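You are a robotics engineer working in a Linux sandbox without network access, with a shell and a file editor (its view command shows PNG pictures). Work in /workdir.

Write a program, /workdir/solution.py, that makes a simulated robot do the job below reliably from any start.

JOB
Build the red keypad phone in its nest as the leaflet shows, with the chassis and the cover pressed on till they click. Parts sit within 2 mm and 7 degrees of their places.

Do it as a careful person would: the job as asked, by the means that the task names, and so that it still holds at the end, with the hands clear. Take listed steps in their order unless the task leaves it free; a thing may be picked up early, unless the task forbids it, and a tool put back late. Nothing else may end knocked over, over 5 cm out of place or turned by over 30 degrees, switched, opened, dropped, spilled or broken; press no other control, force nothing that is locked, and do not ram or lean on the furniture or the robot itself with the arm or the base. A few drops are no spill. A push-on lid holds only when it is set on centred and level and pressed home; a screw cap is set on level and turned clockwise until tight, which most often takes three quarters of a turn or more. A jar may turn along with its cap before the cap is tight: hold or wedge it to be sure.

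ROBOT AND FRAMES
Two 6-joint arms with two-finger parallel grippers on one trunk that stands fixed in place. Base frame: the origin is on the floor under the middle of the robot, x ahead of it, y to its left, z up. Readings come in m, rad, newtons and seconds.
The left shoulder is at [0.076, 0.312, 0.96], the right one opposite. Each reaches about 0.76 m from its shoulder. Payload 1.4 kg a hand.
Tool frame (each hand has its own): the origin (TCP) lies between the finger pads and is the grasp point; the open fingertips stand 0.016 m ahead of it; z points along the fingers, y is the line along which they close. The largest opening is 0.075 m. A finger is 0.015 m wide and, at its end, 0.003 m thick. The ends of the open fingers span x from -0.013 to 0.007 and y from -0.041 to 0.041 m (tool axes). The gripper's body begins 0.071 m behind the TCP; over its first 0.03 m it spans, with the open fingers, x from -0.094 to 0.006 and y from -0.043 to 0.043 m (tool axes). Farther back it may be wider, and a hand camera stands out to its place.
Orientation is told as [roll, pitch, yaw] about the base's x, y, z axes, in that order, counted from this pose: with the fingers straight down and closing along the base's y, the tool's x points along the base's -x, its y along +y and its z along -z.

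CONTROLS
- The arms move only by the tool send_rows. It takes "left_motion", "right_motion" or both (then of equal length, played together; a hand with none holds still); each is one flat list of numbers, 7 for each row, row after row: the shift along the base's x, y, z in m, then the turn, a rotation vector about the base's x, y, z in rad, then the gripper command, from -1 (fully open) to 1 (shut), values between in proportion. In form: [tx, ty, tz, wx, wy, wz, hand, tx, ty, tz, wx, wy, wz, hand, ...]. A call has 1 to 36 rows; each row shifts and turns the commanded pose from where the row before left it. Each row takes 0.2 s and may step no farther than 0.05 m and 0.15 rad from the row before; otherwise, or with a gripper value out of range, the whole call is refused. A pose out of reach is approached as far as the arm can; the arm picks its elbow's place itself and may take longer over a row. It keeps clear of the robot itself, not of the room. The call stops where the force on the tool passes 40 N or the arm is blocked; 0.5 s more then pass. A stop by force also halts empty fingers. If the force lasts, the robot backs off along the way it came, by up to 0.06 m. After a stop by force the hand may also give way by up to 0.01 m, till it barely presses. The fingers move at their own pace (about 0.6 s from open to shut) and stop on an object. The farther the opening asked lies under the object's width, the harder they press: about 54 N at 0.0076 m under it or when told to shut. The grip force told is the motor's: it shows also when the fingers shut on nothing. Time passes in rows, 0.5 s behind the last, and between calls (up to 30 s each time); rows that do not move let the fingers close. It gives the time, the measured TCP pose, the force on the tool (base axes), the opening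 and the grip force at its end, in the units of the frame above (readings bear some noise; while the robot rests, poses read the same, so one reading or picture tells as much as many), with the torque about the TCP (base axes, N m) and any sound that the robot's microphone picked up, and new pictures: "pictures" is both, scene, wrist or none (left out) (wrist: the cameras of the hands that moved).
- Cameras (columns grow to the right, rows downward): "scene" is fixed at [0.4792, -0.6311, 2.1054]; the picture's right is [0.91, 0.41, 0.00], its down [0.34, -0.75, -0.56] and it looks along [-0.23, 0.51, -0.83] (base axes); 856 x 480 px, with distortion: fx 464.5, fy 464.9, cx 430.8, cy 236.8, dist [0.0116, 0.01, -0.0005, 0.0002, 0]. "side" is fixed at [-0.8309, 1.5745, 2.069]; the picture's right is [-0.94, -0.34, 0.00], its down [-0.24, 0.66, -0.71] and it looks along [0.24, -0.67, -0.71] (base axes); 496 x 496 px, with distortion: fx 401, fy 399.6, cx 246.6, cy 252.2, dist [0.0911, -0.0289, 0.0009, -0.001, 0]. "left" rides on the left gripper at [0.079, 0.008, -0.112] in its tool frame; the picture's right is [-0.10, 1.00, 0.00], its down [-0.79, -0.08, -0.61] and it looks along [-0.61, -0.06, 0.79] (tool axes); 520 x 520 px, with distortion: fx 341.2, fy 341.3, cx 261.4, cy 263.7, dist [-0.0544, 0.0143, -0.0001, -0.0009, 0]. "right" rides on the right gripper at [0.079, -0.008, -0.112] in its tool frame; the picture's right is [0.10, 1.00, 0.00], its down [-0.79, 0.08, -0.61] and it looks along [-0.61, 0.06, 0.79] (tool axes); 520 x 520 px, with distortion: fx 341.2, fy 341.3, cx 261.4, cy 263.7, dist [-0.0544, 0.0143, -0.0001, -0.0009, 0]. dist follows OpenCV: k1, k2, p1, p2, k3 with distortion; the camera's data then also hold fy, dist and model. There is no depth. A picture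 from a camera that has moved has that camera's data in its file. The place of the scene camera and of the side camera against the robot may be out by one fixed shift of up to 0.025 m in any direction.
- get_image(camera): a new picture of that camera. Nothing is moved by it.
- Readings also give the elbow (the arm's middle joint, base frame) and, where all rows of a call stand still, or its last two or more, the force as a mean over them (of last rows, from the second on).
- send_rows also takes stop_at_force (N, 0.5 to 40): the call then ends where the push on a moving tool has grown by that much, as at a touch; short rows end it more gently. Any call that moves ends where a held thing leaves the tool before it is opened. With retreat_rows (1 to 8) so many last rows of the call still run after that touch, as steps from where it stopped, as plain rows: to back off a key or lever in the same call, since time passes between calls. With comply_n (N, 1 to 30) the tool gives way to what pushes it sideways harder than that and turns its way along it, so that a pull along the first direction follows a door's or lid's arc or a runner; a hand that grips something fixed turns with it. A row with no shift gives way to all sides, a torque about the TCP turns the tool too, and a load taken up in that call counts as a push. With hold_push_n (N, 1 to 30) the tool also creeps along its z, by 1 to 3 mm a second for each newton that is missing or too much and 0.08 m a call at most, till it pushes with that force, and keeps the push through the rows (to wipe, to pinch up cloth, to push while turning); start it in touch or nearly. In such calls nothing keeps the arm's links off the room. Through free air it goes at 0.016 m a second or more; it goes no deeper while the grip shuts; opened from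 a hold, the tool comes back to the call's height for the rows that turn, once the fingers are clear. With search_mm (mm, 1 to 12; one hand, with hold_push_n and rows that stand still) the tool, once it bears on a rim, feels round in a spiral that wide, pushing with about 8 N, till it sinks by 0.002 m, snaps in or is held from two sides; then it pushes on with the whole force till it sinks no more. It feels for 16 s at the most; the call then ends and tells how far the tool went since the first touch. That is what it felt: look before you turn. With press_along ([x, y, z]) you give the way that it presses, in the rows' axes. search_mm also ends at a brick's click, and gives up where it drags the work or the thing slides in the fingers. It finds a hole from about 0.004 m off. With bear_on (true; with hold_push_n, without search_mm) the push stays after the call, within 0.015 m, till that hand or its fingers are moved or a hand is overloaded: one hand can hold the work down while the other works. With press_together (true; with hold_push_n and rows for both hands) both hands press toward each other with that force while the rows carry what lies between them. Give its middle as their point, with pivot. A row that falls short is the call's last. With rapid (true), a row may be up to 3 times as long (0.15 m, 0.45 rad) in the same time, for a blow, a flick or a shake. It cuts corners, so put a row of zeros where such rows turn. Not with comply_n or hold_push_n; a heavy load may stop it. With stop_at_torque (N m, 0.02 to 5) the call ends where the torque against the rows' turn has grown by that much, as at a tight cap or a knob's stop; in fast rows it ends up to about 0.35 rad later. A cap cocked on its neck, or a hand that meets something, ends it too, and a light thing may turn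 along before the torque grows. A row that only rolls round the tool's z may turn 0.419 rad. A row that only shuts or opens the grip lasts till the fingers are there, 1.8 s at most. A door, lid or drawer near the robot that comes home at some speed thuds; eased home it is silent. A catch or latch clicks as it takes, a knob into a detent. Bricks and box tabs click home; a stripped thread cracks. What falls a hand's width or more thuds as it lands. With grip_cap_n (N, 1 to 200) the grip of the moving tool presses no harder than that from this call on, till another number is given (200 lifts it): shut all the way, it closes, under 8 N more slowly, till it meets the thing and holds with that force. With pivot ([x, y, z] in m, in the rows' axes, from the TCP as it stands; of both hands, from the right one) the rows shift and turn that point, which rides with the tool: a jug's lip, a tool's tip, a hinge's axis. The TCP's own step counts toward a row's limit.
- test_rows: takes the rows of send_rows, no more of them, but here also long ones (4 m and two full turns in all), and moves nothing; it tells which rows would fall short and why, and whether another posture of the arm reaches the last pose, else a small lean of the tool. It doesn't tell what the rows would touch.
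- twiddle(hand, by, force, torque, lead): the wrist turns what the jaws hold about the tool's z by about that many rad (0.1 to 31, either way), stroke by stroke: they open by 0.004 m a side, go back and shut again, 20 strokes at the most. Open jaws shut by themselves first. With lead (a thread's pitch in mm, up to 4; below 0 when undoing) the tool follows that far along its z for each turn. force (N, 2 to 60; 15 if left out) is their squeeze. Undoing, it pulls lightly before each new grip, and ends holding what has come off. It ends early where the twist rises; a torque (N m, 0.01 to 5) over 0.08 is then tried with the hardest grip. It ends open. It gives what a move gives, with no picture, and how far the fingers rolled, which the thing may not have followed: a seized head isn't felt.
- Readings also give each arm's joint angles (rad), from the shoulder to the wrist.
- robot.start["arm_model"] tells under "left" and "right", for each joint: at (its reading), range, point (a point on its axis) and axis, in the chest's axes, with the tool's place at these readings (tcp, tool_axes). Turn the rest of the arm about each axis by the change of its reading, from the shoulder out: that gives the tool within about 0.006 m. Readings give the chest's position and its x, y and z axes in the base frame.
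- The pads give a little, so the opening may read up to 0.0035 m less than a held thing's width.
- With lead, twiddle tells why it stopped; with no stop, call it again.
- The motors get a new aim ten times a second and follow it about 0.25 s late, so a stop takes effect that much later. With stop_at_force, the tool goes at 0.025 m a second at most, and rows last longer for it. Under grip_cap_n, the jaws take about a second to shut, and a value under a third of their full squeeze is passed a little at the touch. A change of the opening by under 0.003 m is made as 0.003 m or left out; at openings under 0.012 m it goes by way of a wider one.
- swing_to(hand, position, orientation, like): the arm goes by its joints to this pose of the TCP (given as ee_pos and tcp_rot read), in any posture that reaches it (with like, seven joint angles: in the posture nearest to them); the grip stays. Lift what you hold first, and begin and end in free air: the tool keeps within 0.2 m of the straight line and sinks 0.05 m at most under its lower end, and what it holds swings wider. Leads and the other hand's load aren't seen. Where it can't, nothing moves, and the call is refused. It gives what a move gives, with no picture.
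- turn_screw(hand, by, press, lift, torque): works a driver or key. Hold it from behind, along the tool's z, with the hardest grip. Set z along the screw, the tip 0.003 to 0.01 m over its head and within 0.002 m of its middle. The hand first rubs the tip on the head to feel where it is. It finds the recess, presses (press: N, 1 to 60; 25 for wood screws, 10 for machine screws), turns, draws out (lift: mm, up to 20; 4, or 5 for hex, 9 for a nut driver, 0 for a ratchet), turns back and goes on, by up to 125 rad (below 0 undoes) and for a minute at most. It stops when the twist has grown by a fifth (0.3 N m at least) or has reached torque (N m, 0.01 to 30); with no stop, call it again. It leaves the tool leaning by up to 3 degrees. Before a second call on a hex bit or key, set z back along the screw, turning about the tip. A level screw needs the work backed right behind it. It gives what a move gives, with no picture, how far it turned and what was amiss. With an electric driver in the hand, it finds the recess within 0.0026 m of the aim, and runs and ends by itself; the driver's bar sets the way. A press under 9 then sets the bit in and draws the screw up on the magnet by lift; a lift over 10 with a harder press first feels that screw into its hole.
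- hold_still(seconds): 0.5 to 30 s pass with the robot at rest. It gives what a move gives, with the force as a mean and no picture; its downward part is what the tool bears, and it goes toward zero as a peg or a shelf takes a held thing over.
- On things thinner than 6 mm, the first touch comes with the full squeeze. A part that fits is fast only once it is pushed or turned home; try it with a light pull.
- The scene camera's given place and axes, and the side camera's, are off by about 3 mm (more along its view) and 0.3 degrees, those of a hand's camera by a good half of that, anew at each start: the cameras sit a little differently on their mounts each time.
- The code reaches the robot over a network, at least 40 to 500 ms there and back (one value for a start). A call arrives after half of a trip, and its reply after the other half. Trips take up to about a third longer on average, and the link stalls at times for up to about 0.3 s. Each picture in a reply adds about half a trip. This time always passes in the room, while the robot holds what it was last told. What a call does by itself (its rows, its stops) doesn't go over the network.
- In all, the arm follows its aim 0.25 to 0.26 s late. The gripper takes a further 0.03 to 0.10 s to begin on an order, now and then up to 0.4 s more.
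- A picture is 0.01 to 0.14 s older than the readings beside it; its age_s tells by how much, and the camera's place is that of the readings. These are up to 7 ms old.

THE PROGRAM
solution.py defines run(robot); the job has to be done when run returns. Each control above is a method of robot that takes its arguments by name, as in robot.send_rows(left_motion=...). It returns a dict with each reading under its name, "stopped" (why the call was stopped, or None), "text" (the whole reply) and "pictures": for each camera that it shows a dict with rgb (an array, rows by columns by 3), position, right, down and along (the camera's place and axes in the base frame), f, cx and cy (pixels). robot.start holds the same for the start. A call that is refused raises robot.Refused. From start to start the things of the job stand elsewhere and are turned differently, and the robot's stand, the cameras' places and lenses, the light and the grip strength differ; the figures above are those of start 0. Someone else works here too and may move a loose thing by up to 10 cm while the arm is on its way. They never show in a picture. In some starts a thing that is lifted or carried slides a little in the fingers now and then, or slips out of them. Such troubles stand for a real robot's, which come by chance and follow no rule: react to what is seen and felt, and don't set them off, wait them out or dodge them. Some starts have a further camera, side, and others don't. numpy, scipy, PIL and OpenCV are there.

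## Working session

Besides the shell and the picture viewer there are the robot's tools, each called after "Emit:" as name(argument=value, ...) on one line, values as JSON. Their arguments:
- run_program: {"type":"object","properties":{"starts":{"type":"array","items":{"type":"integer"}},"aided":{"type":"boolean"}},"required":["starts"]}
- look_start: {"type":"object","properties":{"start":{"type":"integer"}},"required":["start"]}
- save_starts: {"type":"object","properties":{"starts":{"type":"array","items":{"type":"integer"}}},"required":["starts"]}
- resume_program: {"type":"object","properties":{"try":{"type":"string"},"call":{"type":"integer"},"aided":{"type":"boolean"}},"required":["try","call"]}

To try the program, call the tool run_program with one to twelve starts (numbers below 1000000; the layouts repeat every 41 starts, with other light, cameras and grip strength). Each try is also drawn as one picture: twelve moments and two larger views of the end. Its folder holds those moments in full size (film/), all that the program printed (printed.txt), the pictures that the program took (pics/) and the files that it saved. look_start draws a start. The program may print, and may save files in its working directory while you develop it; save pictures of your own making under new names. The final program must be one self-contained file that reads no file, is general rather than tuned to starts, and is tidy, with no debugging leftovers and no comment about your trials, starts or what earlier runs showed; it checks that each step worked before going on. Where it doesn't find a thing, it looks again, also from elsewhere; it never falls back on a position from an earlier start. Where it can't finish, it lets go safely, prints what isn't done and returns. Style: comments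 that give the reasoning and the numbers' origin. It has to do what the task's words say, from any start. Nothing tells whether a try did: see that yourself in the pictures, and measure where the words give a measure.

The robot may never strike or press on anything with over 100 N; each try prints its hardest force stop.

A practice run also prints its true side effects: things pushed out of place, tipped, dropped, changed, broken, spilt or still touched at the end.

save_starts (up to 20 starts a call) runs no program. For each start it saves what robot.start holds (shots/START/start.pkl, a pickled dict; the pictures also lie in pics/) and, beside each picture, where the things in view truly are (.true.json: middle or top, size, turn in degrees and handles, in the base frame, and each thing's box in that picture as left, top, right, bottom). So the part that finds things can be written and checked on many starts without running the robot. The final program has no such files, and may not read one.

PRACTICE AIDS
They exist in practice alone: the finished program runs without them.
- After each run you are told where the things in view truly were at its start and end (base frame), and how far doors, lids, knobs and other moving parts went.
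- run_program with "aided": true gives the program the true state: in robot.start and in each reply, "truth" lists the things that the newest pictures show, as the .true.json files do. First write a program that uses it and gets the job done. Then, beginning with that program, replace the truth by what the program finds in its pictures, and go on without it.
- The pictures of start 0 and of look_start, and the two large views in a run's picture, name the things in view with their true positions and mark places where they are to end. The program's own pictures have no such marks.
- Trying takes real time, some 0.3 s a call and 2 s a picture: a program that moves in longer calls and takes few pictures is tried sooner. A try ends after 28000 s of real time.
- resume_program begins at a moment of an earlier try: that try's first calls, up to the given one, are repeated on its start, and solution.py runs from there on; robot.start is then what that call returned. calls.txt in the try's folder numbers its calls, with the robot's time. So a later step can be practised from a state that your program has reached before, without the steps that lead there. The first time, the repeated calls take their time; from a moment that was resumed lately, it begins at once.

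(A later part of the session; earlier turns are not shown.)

```bash
cd /workdir && sed -n 250,490p src/70_job.py
```

```text
            found = fit_views(views, world.known, [part], (3.01, 2.5, 2), [part], 0.6)
            # A part that was seen to sink in most likely lies flat, so a slant has to fit a little better.
            favour = (0.05 if sank else 0.02) * (number == 0)
            trials.append((np.mean([edges.agreement(part, 0.6)[0] for edges in found] or 0) + favour, part.place))
        share, place = max(trials, key=lambda trial: trial[0])
        part.put(place, (1.5, 1.5, 0.7, 3, 3, 4), part.host)
        miss, alike = self.miss_of(step), max(resemblance(view, world.known, part) for view in views)
        # How high its highest corner is, less the 0.3 degrees that a fit's tilt may be out.
        lift = miss[2] + np.maximum(np.abs(miss[[4, 3]]) - 0.3, 0) * DEG @ size / 2 / MM
        note('rest ', miss, 'lift', lift, np.array([trial[0] for trial in trials]) * 10, alike, truth(part))
        if share < 0.3 or alike < 0.25:
            raise Lost(part)
        if lift > 0.55 * step.wall or np.abs(miss[:2]).max() > 1.6 or abs(miss[5]) > 6:
            return False
        part.put(seat @ flat_pose(*miss[:2] * MM, 0, miss[5] * DEG), SEATED, part.host)
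        return True

    def touch(self, arm, axes, point):
        """Shut the fingers and set their tips lightly on a point."""
        nest = self.world['nest']
        spot = inverse(nest.frame) @ pose(axes, point - fingertip(axes))
        arm.travel(raised(nest.frame @ spot, 0.014), pictures='none')
        arm.fingers(0, 6, grip_cap_n=20)
        with suppress(Lost):
            self.world.look(arm, nest)
        arm.reach(raised(nest.frame @ spot, 0.003), (1.2, 1.2, 1.5))
        arm.adjust(raised(nest.frame @ spot, -0.002), pictures='none')
        note('touch', arm.miss(nest.frame @ spot))

    def nudge(self, step, side):
        """Push a part that lies aslant on a wall off it; side (x, y) tells which. False if out of reach.

        A fingertip on its top would slide sooner than the part, and an upright finger would stop
        at the wall. Leaning, the fingers' flat ends make a ramp that reaches over the wall.
        """
        world, part, nest = self.world, self.world[step.part], self.world['nest']
        half, heading = np.abs(side) @ part.shape.size[:2] / 2, np.arctan2(-side[1], -side[0])
        # The ramp's foot goes 2 mm lower than the raised edge, so the ramp meets it 5.5 mm ahead.
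        level = part.shape.high[0, 2] + (step.wall - 2) * MM
        start = half + (max(0, self.miss_of(step)[:2] @ side) + 8) * MM

        def ramp(axes, distance, height=0.0):
            return self.seat_of(step) @ pose(axes, [*np.multiply(side, distance), level + height] - fingertip(axes))

        # Toward the robot that lean is often out of reach; there the slanting backs of the shut fingers serve.
        wide, ways = np.clip(np.abs(side[::-1]) @ part.shape.size[:2] - 0.005, 0, 0.03), []
        for other, (yaw, lean) in product(world.arms.values(), ((0, 20), (180, -20), (25, -25), (-25, -25), (40, -25), (-40, -25))):
            axes = tool_axes(heading + yaw * DEG, lean * DEG)
            room = min(0.15, *(other.room(ramp(axes, *at), 0.4) for at in ((start, 0.045), (0, 0))))
            if room > 0.03:
                ways.append((room + 0.05 * (other is self.arm) - abs(np.sin(yaw * DEG)) / 2, other, axes, wide * (lean != -25)))
        if not ways:
            return False
        _, arm, axes, opening = max(ways, key=lambda way: way[0])
        self.arm = arm
        world.make_way(arm)
        world.attend(arm, nest)
        arm.travel(ramp(axes, start, 0.016), opening)
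        world.look(arm, nest)
        arm.reach(ramp(axes, start, 0.004), (1.5, 1.5, 1.5))
        arm.fingers(None, 1)
        world.look(arm, nest)
        arm.reach(ramp(axes, start), (1.2, 0.9, 0.7), 20)
        note('ramp', np.array(side), arm.side, arm.miss(ramp(axes, start)), truth(part))
        for _ in range(12):
            arm.creep(ramp(axes, half - 0.002))
            note('  at ', step_between(ramp(axes, half), arm.hand.place)[3:] / DEG, arm.miss(ramp(axes, half)), np.array(arm.reply[arm.side + '_force']))
            if abs(arm.miss(ramp(axes, half - 0.002))[0]) < 3:
                break
        arm.relax()
        arm.adjust(ramp(axes, start, 0.005), pictures='none')
        arm.rise(0.018, pictures='none')
        return True

    def press(self, step):
        """Press a part with the shut fingertips, harder and harder; True if it clicks and stays down."""
        world, part = self.world, self.world[step.part]
        self.choose_grip(step, self.seat_of(step))
        arm = self.arm
        world.attend(arm, world['nest'])
        arm.sounds.clear()
        # First over the card holder, which is nearest to the middle, then toward each end.
        for along in (-2.7, -30, 30):
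            self.touch(arm, (part.frame @ self.grip.hold)[:3, :3], apply(part.frame, [along * MM, 0, part.shape.size[2]]))
            start, push = arm.aim, 0
            while not arm.sounds and push < CLICK_PUSH and start[2, 3] - arm.aim[2, 3] < 0.14:
                # The arm gives about 2 mm for each newton, so these steps come up to the push from below.
                deeper = raised(arm.aim, -np.clip((CLICK_PUSH + 1 - push) * 1.5 * MM, 0.004, 0.016))
                reply = arm.send(line(arm.aim, deeper, 0.008) + [deeper] * 2, pictures='none')
                push = np.inf if reply['stopped'] else reply[arm.side + '_force'][2]
                note('push ', push, (start - arm.aim)[2, 3] / MM)
            arm.send(line(arm.aim, raised(start, 0.025), 0.02), pictures='none')
            arm.strain = np.zeros(6)
            if arm.sounds:
                break
        arm.fingers(FULL_OPENING, 3, pictures='none')
        note('pressed', arm.sounds, truth(part))
        # Over a part that stands proud it may click, but pops off again once the push is gone.
        if not arm.sounds or 'pop' in arm.sounds:
            return False
        part.put(flat_pose(0, 0, (step.seat[2] - CLICK_TRAVEL) * MM), SEATED, part.host)
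        return True

    def see_home(self, step, sank):
        """Check a part that has been let go at its seat, and nudge it in if need be; True if it lies there."""
        part, tried = self.world[step.part], []
        # A thin part is hard to take out again, so it is nudged for longer; what sits over the phone is set on anew.
        for nudges_left in reversed(range(1 if step.part in CLICKING else 3 if step.tip > 0 else 7)):
            if self.is_seated(step, self.side_views(step, part), sank):
                return True
            # It is on the wall that it is shifted toward and that it rises toward.
            miss = self.miss_of(step)
            toward = miss[:2] + np.array([-miss[4], miss[3]]) * DEG * part.shape.size[:2] / (step.wall * MM)
            for side in sorted(SIDES, key=lambda side: 0.5 * tried.count(side) - toward @ side) * bool(nudges_left):
                tried.append(side)
                if self.nudge(step, side):
                    break
        # If it hasn't stirred for pushes from all sides, more likely the pictures err than that it is caught.
        if step.tip < 0 and np.abs(miss[:2]).max() < 2.5:
            self.doubtful.add(step.part)
            part.put(flat_pose(*np.array(step.seat) * MM), SEATED, part.host)
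            return True
        return False

    def choose_grip(self, step, place):
        """Settle on the best grip for the part at this place on the phone."""
        self.grip = next((grip for grip in fitting_grips(self.world, step, place) if allowed(self.world, grip, place)), self.grip)
        self.arm = self.grip.arm
        self.world.make_way(self.arm)

    def is_home(self, step):
        """Whether a part that lies about at its seat is in it, or can be nudged in."""
        miss = self.miss_of(step)
        return np.abs(miss[:2]).max() < 4 and abs(miss[5]) < 15 and self.see_home(step, sank=False)

    def fit_part(self, step, failed):
        """One try at bringing a part from where it lies into its seat; True if it lies there afterwards."""
        part, (grip, stage) = self.world[step.part], plan(self.world, step, self.seat_of(step), failed)
        if grip is None:
            self.swing(part)
            return False
        self.arm, self.grip = grip.arm, grip
        note('grip', *name_of(grip), 'direct' if stage is None else 'staged')
        failed.append(name_of(grip))
        # Fingers that go down too far beside a part on a riser or on the phone would take that along.
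        self.pick(step, grip, exact=stage is None or crowding(self.world, part, grip, part.frame) < -1.5)
        failed.clear()
        if stage is not None:
            self.set_down(grip.arm, stage)
            return False
        return self.see_home(step, sank=(self.drop_in if step.part == 'test card' else self.insert)(step, grip.arm))

    def unload(self, arm):
        if arm.load:
            places = sorted(stages(self.world, arm.load), key=lambda stage: awkwardness(self.grip, stage))
            self.set_down(arm, next((stage for stage in places if allowed(self.world, self.grip, stage)), places[0]))

    def take_off(self, step):
        """Bring a part from the phone to the bench, unless it has fallen there already."""
        if np.abs(self.miss_of(step)[:2]).max() < 45:
            self.choose_grip(step, self.world[step.part].frame)
            self.pick(step, self.grip, exact=True)
            self.unload(self.arm)
        return True

    def recover(self, step, trouble):
        """Get the hand clear and empty, and find again what was lost."""
        world, arm = self.world, self.arm
        note('TROUBLE', trouble, truth(world[step.part]))
        self.unload(arm)
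        arm.rise(0.02, pictures='none')
        if isinstance(trouble, Lost) and trouble.thing.name in KITS:
            world.find(trouble.thing, [], [arm])
        if isinstance(trouble, Lost) and trouble.thing is world[step.part]:
            world.refind(arm, trouble.thing)

    def persist(self, step, action):
        """Repeat an action till it succeeds, whatever happens to the part; it is told if the part's place is news."""
        trouble = None
        for attempt in range(10):
            try:
                if trouble:
                    self.recover(step, trouble)
                news, trouble = attempt == 0 or isinstance(trouble, Lost), None
                if action(news):
                    return
            except Trouble as new_trouble:
                if trouble and not isinstance(new_trouble, Lost):
                    raise
                trouble = new_trouble
        raise trouble or Trouble(f'the {step.part} does not go into its seat')

    def seat(self, step):
        """Get a part into its seat from wherever it lies. One that has slipped over it may well have fallen in."""
        failed = []
        self.persist(step, lambda news: news and self.is_home(step) or self.fit_part(step, failed))

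    def check_under(self, step):
        """Look once more at the parts that this one will cover, and see to any that doesn't lie flat."""
        suspects = [under for under in COVERED[step.part] if under.part not in self.doubtful]
        with suppress(Lost):
            views = self.side_views(step, None)
            for under in list(suspects):
                with suppress(Lost):
                    if self.is_seated(under, views, sank=True):
                        suspects.remove(under)
        for under in suspects:
            note('suspect', under.part)
            self.world[under.part].put(flat_pose(*np.array(under.seat) * MM), JUST_LEFT, self.world[under.host])
            self.seat(under)

    def assemble(self, step):
        """Do one step of the leaflet. What won't stay pressed on comes off again, and the parts under it are seen to."""
        part = self.world[step.part]
        for tries_left in reversed(range(4)):
            if step.part in COVERED:
                self.check_under(step)
            self.seat(step)
            if step.part not in CLICKING or self.press(step):
                return
            if tries_left:
                part.put(part.place, JUST_LEFT, part.host)
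                self.persist(step, lambda news: self.take_off(step))
                self.doubtful -= {under.part for under in COVERED[step.part]}
        raise Trouble(f'the {step.part} does not click home')

    def withdraw(self):
        """Leave nothing in the fingers, and take both hands away from the work."""
        world = self.world
        for arm in world.arms.values():
            with suppress(Trouble):
                self.unload(arm)
        for arm in world.arms.values():
            with suppress(Trouble):
                world.make_way(arm)
```

```bash
cd /workdir && cat src/50_world.py src/20_shapes.py src/25_models.py
```

```text
# --------------------------------------------------------------- the bench

BENCH_AREA = (0.14, 0.76, -0.52, 0.52)
# Where a hand's camera looks from when it searches: x, y (for the left hand), z and lean.
LOOKOUTS = [(0.24, 0.22, 1.0, -5), (0.36, 0.2, 1.0, 0), (0.46, 0.24, 0.92, 0), (0.52, 0.33, 0.92, 14),
            (0.48, 0.15, 0.91, 15), (0.24, 0.05, 0.97, -5), (0.26, 0.38, 0.97, -5), (0.36, 0.05, 0.93, 6)]
PARKED = (0.27, 0.4, 0.95)
ON_RISER = (0.2, 0.2, 0.05, 0.1, 0.1, 0.3)
LYING = (0, 0, 1.5, 2, 2, 0)            # on the bench, on a mat, or aslant on its edge
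FALLEN = (3, 3, 1, 5, 5, 8)
# Where a lost part is sought from: metres ahead and aside of its last place, and the hand's turn.
SEARCH = [(0, 0, 0), (0.07, 0, 0), (-0.07, 0, 0), (0, 0.08, 50), (0, -0.08, -50), (0, 0, 80), (0, 0, -80)]


def is_large(part):
    return part.shape.size.max() > 0.1


class World:
    """What is known of the things on the bench, and the looking that keeps it true."""

    def __init__(self, robot):
        self.arms = {side: Arm(robot, side) for side in ('left', 'right')}
        self.things = {name: Thing(name, shape, flat_pose(0, 0, BENCH_Z)) for name, shape in SHAPES.items()}
        for mat, kit in KITS.items():
            for name, spot in kit.items():
                self[name].put(flat_pose(*np.array([*spot, RISER_TOP[mat]]) * MM), ON_RISER, self[mat])
        self.known, self.fixes = [], {}

    def __getitem__(self, name):
        return self.things[name]

    def group(self, host):
        """The host and all that it carries."""
        return sorted((thing for thing in self.things.values() if host in thing.chain()), key=lambda thing: thing is not host)

    def besides(self, part):
        return [thing for thing in self.known if thing is not part]

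    def park(self, arm):
        x, y, z = PARKED
        arm.travel(pose(tool_axes(0), [x, y * np.sign(arm.pivots[0, 1]), z]), pictures='none')

    def lookout(self, arm, number):
        x, y, z, lean = LOOKOUTS[number]
        arm.travel(pose(tool_axes(0, lean * DEG), [x, y * np.sign(arm.pivots[0, 1]), z]), FULL_OPENING)
        return arm.view()

    def survey(self):
        """Find the mats, the nest, the chassis and the cover."""
        views = []
        for side, arm in self.arms.items():
            self.make_way(arm)
            mine = [self.lookout(arm, number) for number in range(3)]
            settle_camera(mine)
            arm.cast = colour_cast(mine)
            for view in mine:
                view.cast = arm.cast
            self.find(self[side + ' mat'], [(arm, view) for view in mine[:2]], [arm], first=True)
            self.square_up(arm, self[side + ' mat'], mine)
            views += [(arm, view) for view in mine]
        for name in ('nest', 'chassis', 'battery cover'):
            self.find(self[name], views, list(self.arms.values())[::-1])

    def square_up(self, arm, mat, views):
        """One picture can't tell a turned mat from a turned hand; the hand's way over the mat can."""
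        seen = []
        for view in views:
            if self.fix(arm, mat, view, 0.7):
                seen.append((arm.hand.place, view.read))
        if len(seen) > 1:
            true, read = (np.array([complex(*frame[:2, 3]) for frame in frames]) for frames in zip(*seen))
            angle = np.angle(np.vdot(true - true.mean(), read - read.mean()))
            shift = read.mean() - true.mean() * np.exp(1j * angle)
            change = flat_pose(shift.real, shift.imag, 0, angle)
            mat.put(change @ mat.place, SURE)
            arm.hand.place = change @ seen[-1][0]
            arm.learn_error(seen[-1][1])
        arm.note(arm.reply)

    def make_way(self, arm):
        """Park the other arm if it is on this side of its shoulder."""
        for other in self.arms.values():
            if other is not arm and (other.read[1, 3] * np.sign(other.pivots[0, 1]) < 0.33 or other.read[2, 3] < 0.9):
                self.park(other)

    def find(self, thing, views, arms, first=False):
        """Search the views for the thing, and then new ones from the other lookouts."""
        if self.spot(thing, views, BENCH_AREA, first):
            return
        for number in list(range(3, len(LOOKOUTS))) + [2, 1, 0]:
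            for arm in arms:
                self.make_way(arm)
                if self.spot(thing, [(arm, self.lookout(arm, number))], BENCH_AREA, first):
                    return
        raise Trouble(f'the {thing.name} is not to be seen')

    def spot(self, thing, views, area, first=False):
        """Put a loose thing where the views show it best; False if none shows it well."""
        group = self.group(thing)
        others = [other for other in self.known if other not in group]
        cell = np.clip(np.hypot(*thing.shape.size[:2]) / 45, 1 * MM, 5 * MM)
        trials = []
        for arm, view in views:
            arm.hand.put(arm.true_of(view.read), SURE)
            thing.put(flat_pose(0, 0, BENCH_Z), SURE)
            found = sightings(view, group, others, area, cell)
            trials += [(score, place, arm, view) for score, place in found]
        best = None
        for _, place, arm, view in sorted(trials, key=lambda trial: -trial[0])[:2 if first else 6]:
            for half_turn in (0,) if first else (0, np.pi):
                # Before its first fix a hand's tilt is some degrees out; only then is it fitted too.
                arm.hand.put(arm.true_of(view.read), (5, 5, 5, 4, 4, 2) if first else (0, 0, 2, 0.3, 0.3, 0))
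                lying = (1.5, 1.5, 1.5) if thing.name not in (*KITS, 'nest') else (0, 0, 0)
                thing.put(place @ flat_pose(0, 0, lying[0] * MM, half_turn), (40, 40, *lying, 15))
                edges = fit(view, group + others, [arm.hand, thing], (12, 9, 6, 4, 3, 2), group)
                share, count = edges.agreement() if edges else (0, 0)
                merit = share ** 2 * np.sqrt(count)
                note('spot', thing.name, arm.side, thing.place[:3, 3], yaw_of(thing.place) / DEG, share, count)
                if share > 0.6 and count > 30 and (best is None or merit > best[0]):
                    best = merit, thing.place, arm, view, arm.hand.place
        if best is not None:
            _, place, arm, view, arm.hand.place = best
            thing.put(place, SURE if thing.name in (*KITS, 'nest') else LYING)
            self.known = others + group
            if first:
                arm.learn_error(view.read)
        for arm, _ in views:
            arm.note(arm.reply)
        return best is not None

    def refind(self, arm, part):
        """Search round its last place for a part that has slipped or been moved, and then all over."""
        last = part.frame
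        self.known = self.besides(part)
        heading = arm.heading(last)
        # From this height the smallest part is some 15 px long and the view covers 9 cm to each side.
        height = 0.09 + 0.8 * part.shape.size.max()
        for ahead, aside, swing in SEARCH:
            middle = apply(flat_pose(*last[:2, 3], BENCH_Z, heading), [ahead, aside, 0])
            frames = [pose(axes, middle - axes[:, 2] * height)
                      for axes in (tool_axes(heading + swing * DEG, lean * DEG) for lean in (0, 15, -15, 30, 45))]
            frame = next((frame for frame in frames if arm.room(frame, 0.3) > 0.05 and arm.clears_body(frame)), None)
            if frame is not None:
                arm.travel(frame, FULL_OPENING)
                if self.make_out(arm, part, last, middle, 0.12):
                    return
        for number in range(len(LOOKOUTS)):
            for arm in self.arms.values():
                self.make_way(arm)
                self.lookout(arm, number)
                if self.make_out(arm, part, last, arm.hand.place[:3, 3], 0.2):
                    return
        raise Trouble(f'the {part.name} is not to be seen')

    def set_apart(self, part, frame):
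        """A large part on the bench is a root of its own: it shows enough edges to fix a hand by."""
        part.put(frame, LYING)
        self.fixes = {key: fix for key, fix in self.fixes.items() if part.name not in key}

    def nearest_root(self, point):
        def distance(root):
            beyond = np.abs(apply(inverse(root.frame), point)[:2]) - root.shape.size[:2] / 2
            return np.linalg.norm(np.maximum(beyond, 0))

        root = min((self[name] for name in ('nest', *KITS)), key=distance)
        return root, distance(root)

    def make_out(self, arm, part, last, middle, span):
        """Seek the part in the newest picture, lying on whatever is there; False if it doesn't show."""
        view, others = arm.view(), self.known
        self.fix(arm, self.nearest_root(middle)[0], view, 0.6)
        eye, top = arm.camera.frame[:3, 3], [0, 0, part.shape.high[0, 2]]
        part.put(flat_pose(0, 0, BENCH_Z + 0.007), SURE)
        area = np.repeat(middle[:2], 2) + [-span, span, -span, span]
        cell = np.clip(np.hypot(*part.shape.size[:2]) / 45, 1 * MM, 5 * MM)
        best = None
        for score, seen in sightings(view, [part], others, area, cell, 4):
            ray = apply(seen, top) - eye
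            for quarter in range(4):
                place = seen @ flat_pose(0, 0, 0, quarter * np.pi / 2)
                for _ in range(3):
                    # The part is where the ray to its top meets the height that it would lie at.
                    place = rested(others, part, place)
                    place[:3, 3] += eye + ray * (apply(place, top)[2] - eye[2]) / ray[2] - apply(place, top)
                for reaches in ((8, 6, 4, 3), (3.01, 2)):
                    part.put(place, FALLEN)
                    edges = fit(view, others + [part], [part], reaches, [part])
                    place = rested(others, part, part.place)
                share = edges.agreement()[0] if edges else 0
                alike = resemblance(view, others + [part], part)
                # A part that looks the same both ways round has most likely kept its turn.
                merit = share * alike * (1 + 0.06 * np.cos(yaw_of(part.place) - yaw_of(last)))
                note('make out', part.name, score, part.place[:3, 3] / MM, yaw_of(part.place) / DEG, share, alike)
                if share > 0.45 and alike > 0.35 and (best is None or merit > best[0]):
                    best = merit, part.place
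        if best is not None:
            root, distance = self.nearest_root(best[1][:3, 3])
            if is_large(part) and (distance > 0 or root.name in KITS):
                self.set_apart(part, best[1])
            else:
                part.lay(best[1], FALLEN, root)
            self.known = others + [part]
        record(self, arm, part, view, None)
        return best is not None

    def attend(self, arm, root):
        """Take up the hand's error as it was last seen at this root."""
        if (arm.side, root.name) in self.fixes:
            arm.error = self.fixes[arm.side, root.name][1]
            arm.note(arm.reply)

    def look(self, arm, root, part=None):
        """Fix the hand, what it holds and what the root carries by the newest picture."""
        last = self.fixes.get((arm.side, root.name))
        moved = step_between(last[0], arm.read) if last else np.ones(6)
        edges = self.fix(arm, root, arm.view(), min(1, np.linalg.norm(moved[:3]) / 0.4 + np.linalg.norm(moved[3:]) / 6), part)
        if edges is None:
            self.fixes.pop((arm.side, root.name), None)
            raise Lost(root)
        arm.learn_error(arm.read)
        self.fixes[arm.side, root.name] = arm.read, arm.error
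        return edges

    def fix(self, arm, root, view, far, part=None):
        """Fit a view; far (0 to 1) tells how far the hand has come since its error was last seen."""
        hand, lens = arm.hand, arm.camera.place
        ground = [thing for thing in self.known if root in thing.chain()]
        tracked = ground + [thing for thing in self.known if hand in thing.chain()]
        if part is not root and part in ground:
            ground.remove(part)
        start = arm.true_of(view.read)

        def attempts():
            """Ever wider searches (far, turn of the camera), as long as the best fit is a poor one."""
            yield far, np.zeros(3)
            for wide, enough in [(far, 0.6 if far < 0.1 else 0.8)] + [(1, 0.55)] * int(far < 0.7):
                if share < enough:
                    hand.place = start
                    yield from ((wide, swing) for swing in camera_turns(view, self.known, (4 + 4 * wide) * DEG, ground, 2))

        merit, share, place, doubt = 30, 0, None, None
        for wide, swing in attempts():
            hand.put(start, np.repeat([1.5 + 9 * wide, 0.25 + wide], 3))
            hand.place = start @ lens @ pose(turn(swing), np.zeros(3)) @ inverse(lens)
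            edges = fit(view, self.known, [hand], (9, 6, 4, 3), ground)
            agreed, count = edges.agreement() if edges else (0, 0)
            # A freer hand fits a little better in any case, so it has to fit clearly better.
            if count / (1.25 if wide > far else 1) > merit:
                merit, share, place, doubt = count / (1.25 if wide > far else 1), agreed, hand.place, hand.doubt
        if share < 0.4:
            hand.place = start
            record(self, arm, root, view, None)
            return None
        hand.place, hand.doubt = place, doubt
        if part is not None and part.host is hand:
            # What slides in the fingers slides downward, by up to the 6 mm that they cover of it.
            part.place = pose(part.place[:3, :3], part.expected[:3, 3])
            slide_to_fit([view], self.known, part, 6 * MM)
        elif part is not None and part is not root:
            slide_to_fit([view], self.known, part)
        edges = fit(view, self.known, [hand] + [thing for thing in tracked if thing.doubt.any()], (3.01, 2.5, 2), tracked)
        record(self, arm, root, view, edges)
        return edges

# ------------------------------------------------------------------ shapes

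BENCH_Z = 0.740
BENCH, BLUE, NAVY, TEAL = (195, 180, 145), (75, 170, 210), (55, 85, 165), (45, 120, 115)
RED, ORANGE, YELLOW, GREEN = (185, 55, 50), (230, 135, 45), (235, 195, 55), (45, 125, 65)
WHITE, STEEL, PLATE, GREY = (228, 228, 218), (195, 192, 185), (165, 165, 165), (140, 142, 150)
SMOKE, SLATE, BLACK = (70, 65, 65), (60, 60, 60), (40, 40, 42)
GOLD, BRASS, LENS = (215, 170, 70), (165, 125, 40), (36, 33, 68)
SIDE_SHADE = 0.6


def slab(length, width, z0, z1, colour, at=(0, 0), radius=0.0, wall=np.inf, trust=1.0):
    """An upright block; with a wall it is open at the top, like a tray."""
    x, y = at
    return dict(low=(x - length / 2, y - width / 2, z0), high=(x + length / 2, y + width / 2, z1),
                colour=colour, radius=radius, wall=wall, trust=trust)


def patch(length, width, z, colour, at=(0, 0), radius=0.0, trust=1.0):
    return slab(length, width, z, z + 0.02, colour, at, radius, trust=trust)


def disc(diameter, z, colour, at=(0, 0), trust=1.0):
    return patch(diameter, diameter, z, colour, at, diameter / 2, trust)


def ridge(length, width, z, at, bright=False):
    """The thin wall round a pocket, which shows as a dark line, or as a bright one if it is of steel."""
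    return dict(patch(length, width, z, None, at, trust=1.5 if bright else 0.5), line=-1 if bright else 1)


class Shape:
    """Upright blocks with rounded corners, and points along their upper and lower rims."""

    def __init__(self, *blocks):
        self.low, self.high, self.radius, self.wall = (np.array([b[key] for b in blocks], float) * MM
                                                       for key in ('low', 'high', 'radius', 'wall'))
        self.colour = np.array([b['colour'] for b in blocks if b['colour'] is not None], float)
        self.middle = (self.low + self.high)[:, :2] / 2
        self.straight = (self.high - self.low)[:, :2] / 2 - self.radius[:, None]
        self.size = self.high.max(0) - self.low.min(0)
        rows = []
        for number, entry in enumerate(blocks):
            low, high = self.low[number, 2], self.high[number, 2]
            # A lower rim lies in its own shadow and is the less sure one.
            rims = [(high, 1.0)] + [(low, 0.4)] * int(high - low > 0.6 * MM)
            for height, trust in rims * (entry['trust'] > 0):
                for spot, along, spacing in self.rim(number):
                    rows.append([*spot, height, *along, 0, spacing, trust * entry['trust'], number])
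        rows = np.array(rows)
        self.points, self.along, self.spacing, self.trust = rows[:, :3], rows[:, 3:6], rows[:, 6], rows[:, 7]
        self.block = rows[:, 8].astype(int)
        self.lines = np.array([entry.get('line', 0) for entry in blocks])[self.block]
        self.lot = (np.arange(len(rows)) * 0.618034) % 1

    def rim(self, number):
        middle, straight, radius = self.middle[number], self.straight[number], self.radius[number]
        spacing = np.clip((straight.max() + radius) / 12, 0.7 * MM, 4 * MM)
        for quarter in range(4):
            out = np.round([np.cos(quarter * np.pi / 2), np.sin(quarter * np.pi / 2)])
            along = np.array([-out[1], out[0]])
            half = straight @ np.abs(along) - (0.6 * MM if radius == 0 else 0)
            count = int(2 * half / spacing + 0.7)
            for share in (np.arange(count) + 0.5) / max(count, 1):
                yield middle + out * (straight + radius) + along * half * (2 * share - 1), along, spacing
            count = int(radius * np.pi / 2 / spacing + 0.3)
            for angle in (np.arange(count) + 0.5) / max(count, 1) * np.pi / 2:
                ray = out * np.cos(angle) + along * np.sin(angle)
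                yield middle + (out + along) * straight + ray * radius, (-ray[1], ray[0]), spacing


FINGER_PIECES = [
    [(5.4, 0, 15.1), (-6.3, 0, 15.1), (6.3, 2.5, 15.6), (-6.3, 2.5, 15.1), (6.4, 7.4, -12.2), (6.4, 0, -12.2),
     (-26.2, 0, -12.2)],
    [(6.4, 7.4, -12.2), (6.4, 0, -12.2), (-26.2, 0, -12.2), (6.8, 25.5, -57), (6.8, 0, -57), (-58, 0, -57),
     (-20, 27, -57)]]
FINGER_OUTLINE = [(5.39, 0, 15.09), (-6.28, 0, 15.08), (-35.6, 0, -25), (6.26, 2.51, 15.56), (6.35, 7.35, -12.16),
                  (6.74, 20.63, -45)]
BODY_BELOW = 0.29


def finger_points(points, side, opening):
    points = np.array(points, float) * MM
    points[:, 1] = side * (points[:, 1] + opening / 2)
    return points



# The parts as measured in close pictures, in mm. A part's x runs from the earpiece end of the
# phone to its microphone end, and its origin is the middle of its underside.
SHAPES = {
    'nest': Shape(slab(163.1, 91.5, 0, 7.85, PLATE, trust=0), patch(163.1, 91.5, 7.9, PLATE, trust=0.5),
                  patch(9.05, 51.9, 9.1, YELLOW, (-75.45, 0)),
                  *[slab(24.85, 4.75, 8.1, 11.5, BLACK, (x * 54.83, y * 30)) for x in (-1, 1) for y in (-1, 1)],
                  *[slab(4.45, 16.45, 8.1, 11.5, BLACK, (x * 65, y * 19.7)) for x in (-1, 1) for y in (-1, 1)]),
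    'face shell': Shape(slab(124.2, 54.2, 0, 4.1, RED, radius=8, wall=1.5),
                        patch(34.8, 33.8, 2.1, SMOKE, (-23.45, 0), 1), patch(2.9, 11.8, 2.1, SMOKE, (-53.4, 0), 1.4),
                        *[patch(6.5, 11.6, 2.1, SMOKE, (7.45 + 8.2 * row, y), 1.2)
                          for row in range(5) for y in (-13, 0, 13)]),
    'earpiece': Shape(slab(9.8, 18, 0.6, 4.5, BLACK), patch(7.85, 15.3, 5.15, STEEL),
                      *[patch(2, 2.3, 5.3, GOLD, (0, y)) for y in (-5, 5)]),
    'microphone': Shape(slab(9, 12.9, 1.1, 4.85, ORANGE), disc(5.8, 5.25, STEEL)),
    'display': Shape(slab(42, 39.9, 0, 5.05, STEEL, trust=0), patch(42, 39.9, 5.1, STEEL),
                     patch(15.7, 18, 5.35, ORANGE, (13.3, 0)), patch(3.1, 14, 5.4, BLACK, (6.9, 0))),
    'keypad': Shape(slab(44, 42, 0, 4.55, WHITE, trust=0), patch(44, 42, 4.6, WHITE), patch(2.9, 24, 5.1, GREEN, (-20, 0)),
                    *[disc(3.05, 5, GREY, (7.95 * row + 0.4, y)) for row in range(-2, 3) for y in (-13, 0, 13)]),
    'main board': Shape(slab(116.2, 47.3, 0.3, 1.25, GREEN), patch(32, 30, 3.2, STEEL, (-26, 0)),
                        patch(18, 21, 3.2, STEEL, (17, -6.5)), patch(7.7, 8.6, 2.95, STEEL, (54.1, 0))),
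    'chassis': Shape(slab(124, 54, 0, 7.2, GREY, radius=8), slab(17.4, 27.6, 7.2, 10.6, SLATE, (-2.7, 0), trust=0),
                     *[patch(1.5, 2.7, 10.95, GOLD, (x, y)) for x in (-5.4, -2.8, -0.2) for y in (-4, 4)],
                     *[patch(3.3, 2.1, 7.45, GOLD, (10.7, y)) for y in (-4, 0, 4)],
                     ridge(13.45, 11, 7.65, (-50.8, 15.6)), ridge(15.4, 14.8, 7.65, (-50.8, -8.2)),
                     ridge(17.3, 26, 7.65, (-33.1, 0)), ridge(12, 17.9, 7.4, (-18.3, 0)),
                     ridge(40.3, 46.1, 7.65, (28, 0)), ridge(10.4, 32, 7.65, (53.4, 0)),
                     ridge(16.8, 27.7, 12, (-2.7, 0), bright=True)),
    'vibration motor': Shape(slab(8.9, 16.1, 0.65, 4.35, BRASS), patch(5.15, 12.6, 4.9, STEEL, radius=0.8)),
    'torch lamp': Shape(slab(11, 9.1, 0.3, 5.45, WHITE), disc(4.2, 5.9, YELLOW)),
    'camera': Shape(slab(13, 13, 0.4, 4.85, SLATE), disc(5.7, 5.4, LENS, trust=0.6)),
    'aerial': Shape(slab(6.8, 29.9, 0.4, 5.8, ORANGE)),
    'loudspeaker': Shape(slab(14.6, 23.6, 0.5, 5.7, NAVY), patch(9.7, 19, 6.2, SLATE, radius=3.5)),
    'test card': Shape(slab(15.2, 24.85, 0.3, 0.8, TEAL), patch(15.2, 16.75, 0.85, YELLOW, (0, -4.05))),
    'small battery': Shape(slab(38.1, 44.1, 0.5, 5.75, BLACK), patch(7.3, 40.4, 6.1, YELLOW, (-13.55, 0))),
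    'battery cover': Shape(slab(124, 54, 0, 8.1, RED, radius=8), disc(6.8, 9.1, WHITE, (-50.6, 15.55)),
                           disc(9.2, 9.5, SMOKE, (-50.8, -8.2))),
}

# Each mat is a kit tray: its parts lie on risers at these spots, about 10 mm over the bench.
RISER_TOP = {'left mat': 10, 'right mat': 10.3}
KITS = {'left mat': {'face shell': (0, -108.1), 'main board': (0, -22.2), 'display': (-42.1, 56),
                     'keypad': (42.1, 56), 'earpiece': (-42.1, 122.1), 'microphone': (42.1, 122.1)},
        'right mat': {'small battery': (-56, 51.9), 'aerial': (6.1, 51.9), 'loudspeaker': (58.1, 51.9),
                      'camera': (-66.1, 120), 'torch lamp': (-22, 120), 'vibration motor': (22.1, 120),
                      'test card': (66.2, 120)}}
# A riser is about 0.8 times as long and as wide as its part.
SHAPES.update({mat: Shape(slab(190, 300, 0, 3, BLUE, radius=8),
                          *[slab(*SHAPES[name].size[:2] * 0.8 / MM, 3, RISER_TOP[mat], BLUE, spot, trust=0)
                            for name, spot in kit.items()]) for mat, kit in KITS.items()})
```

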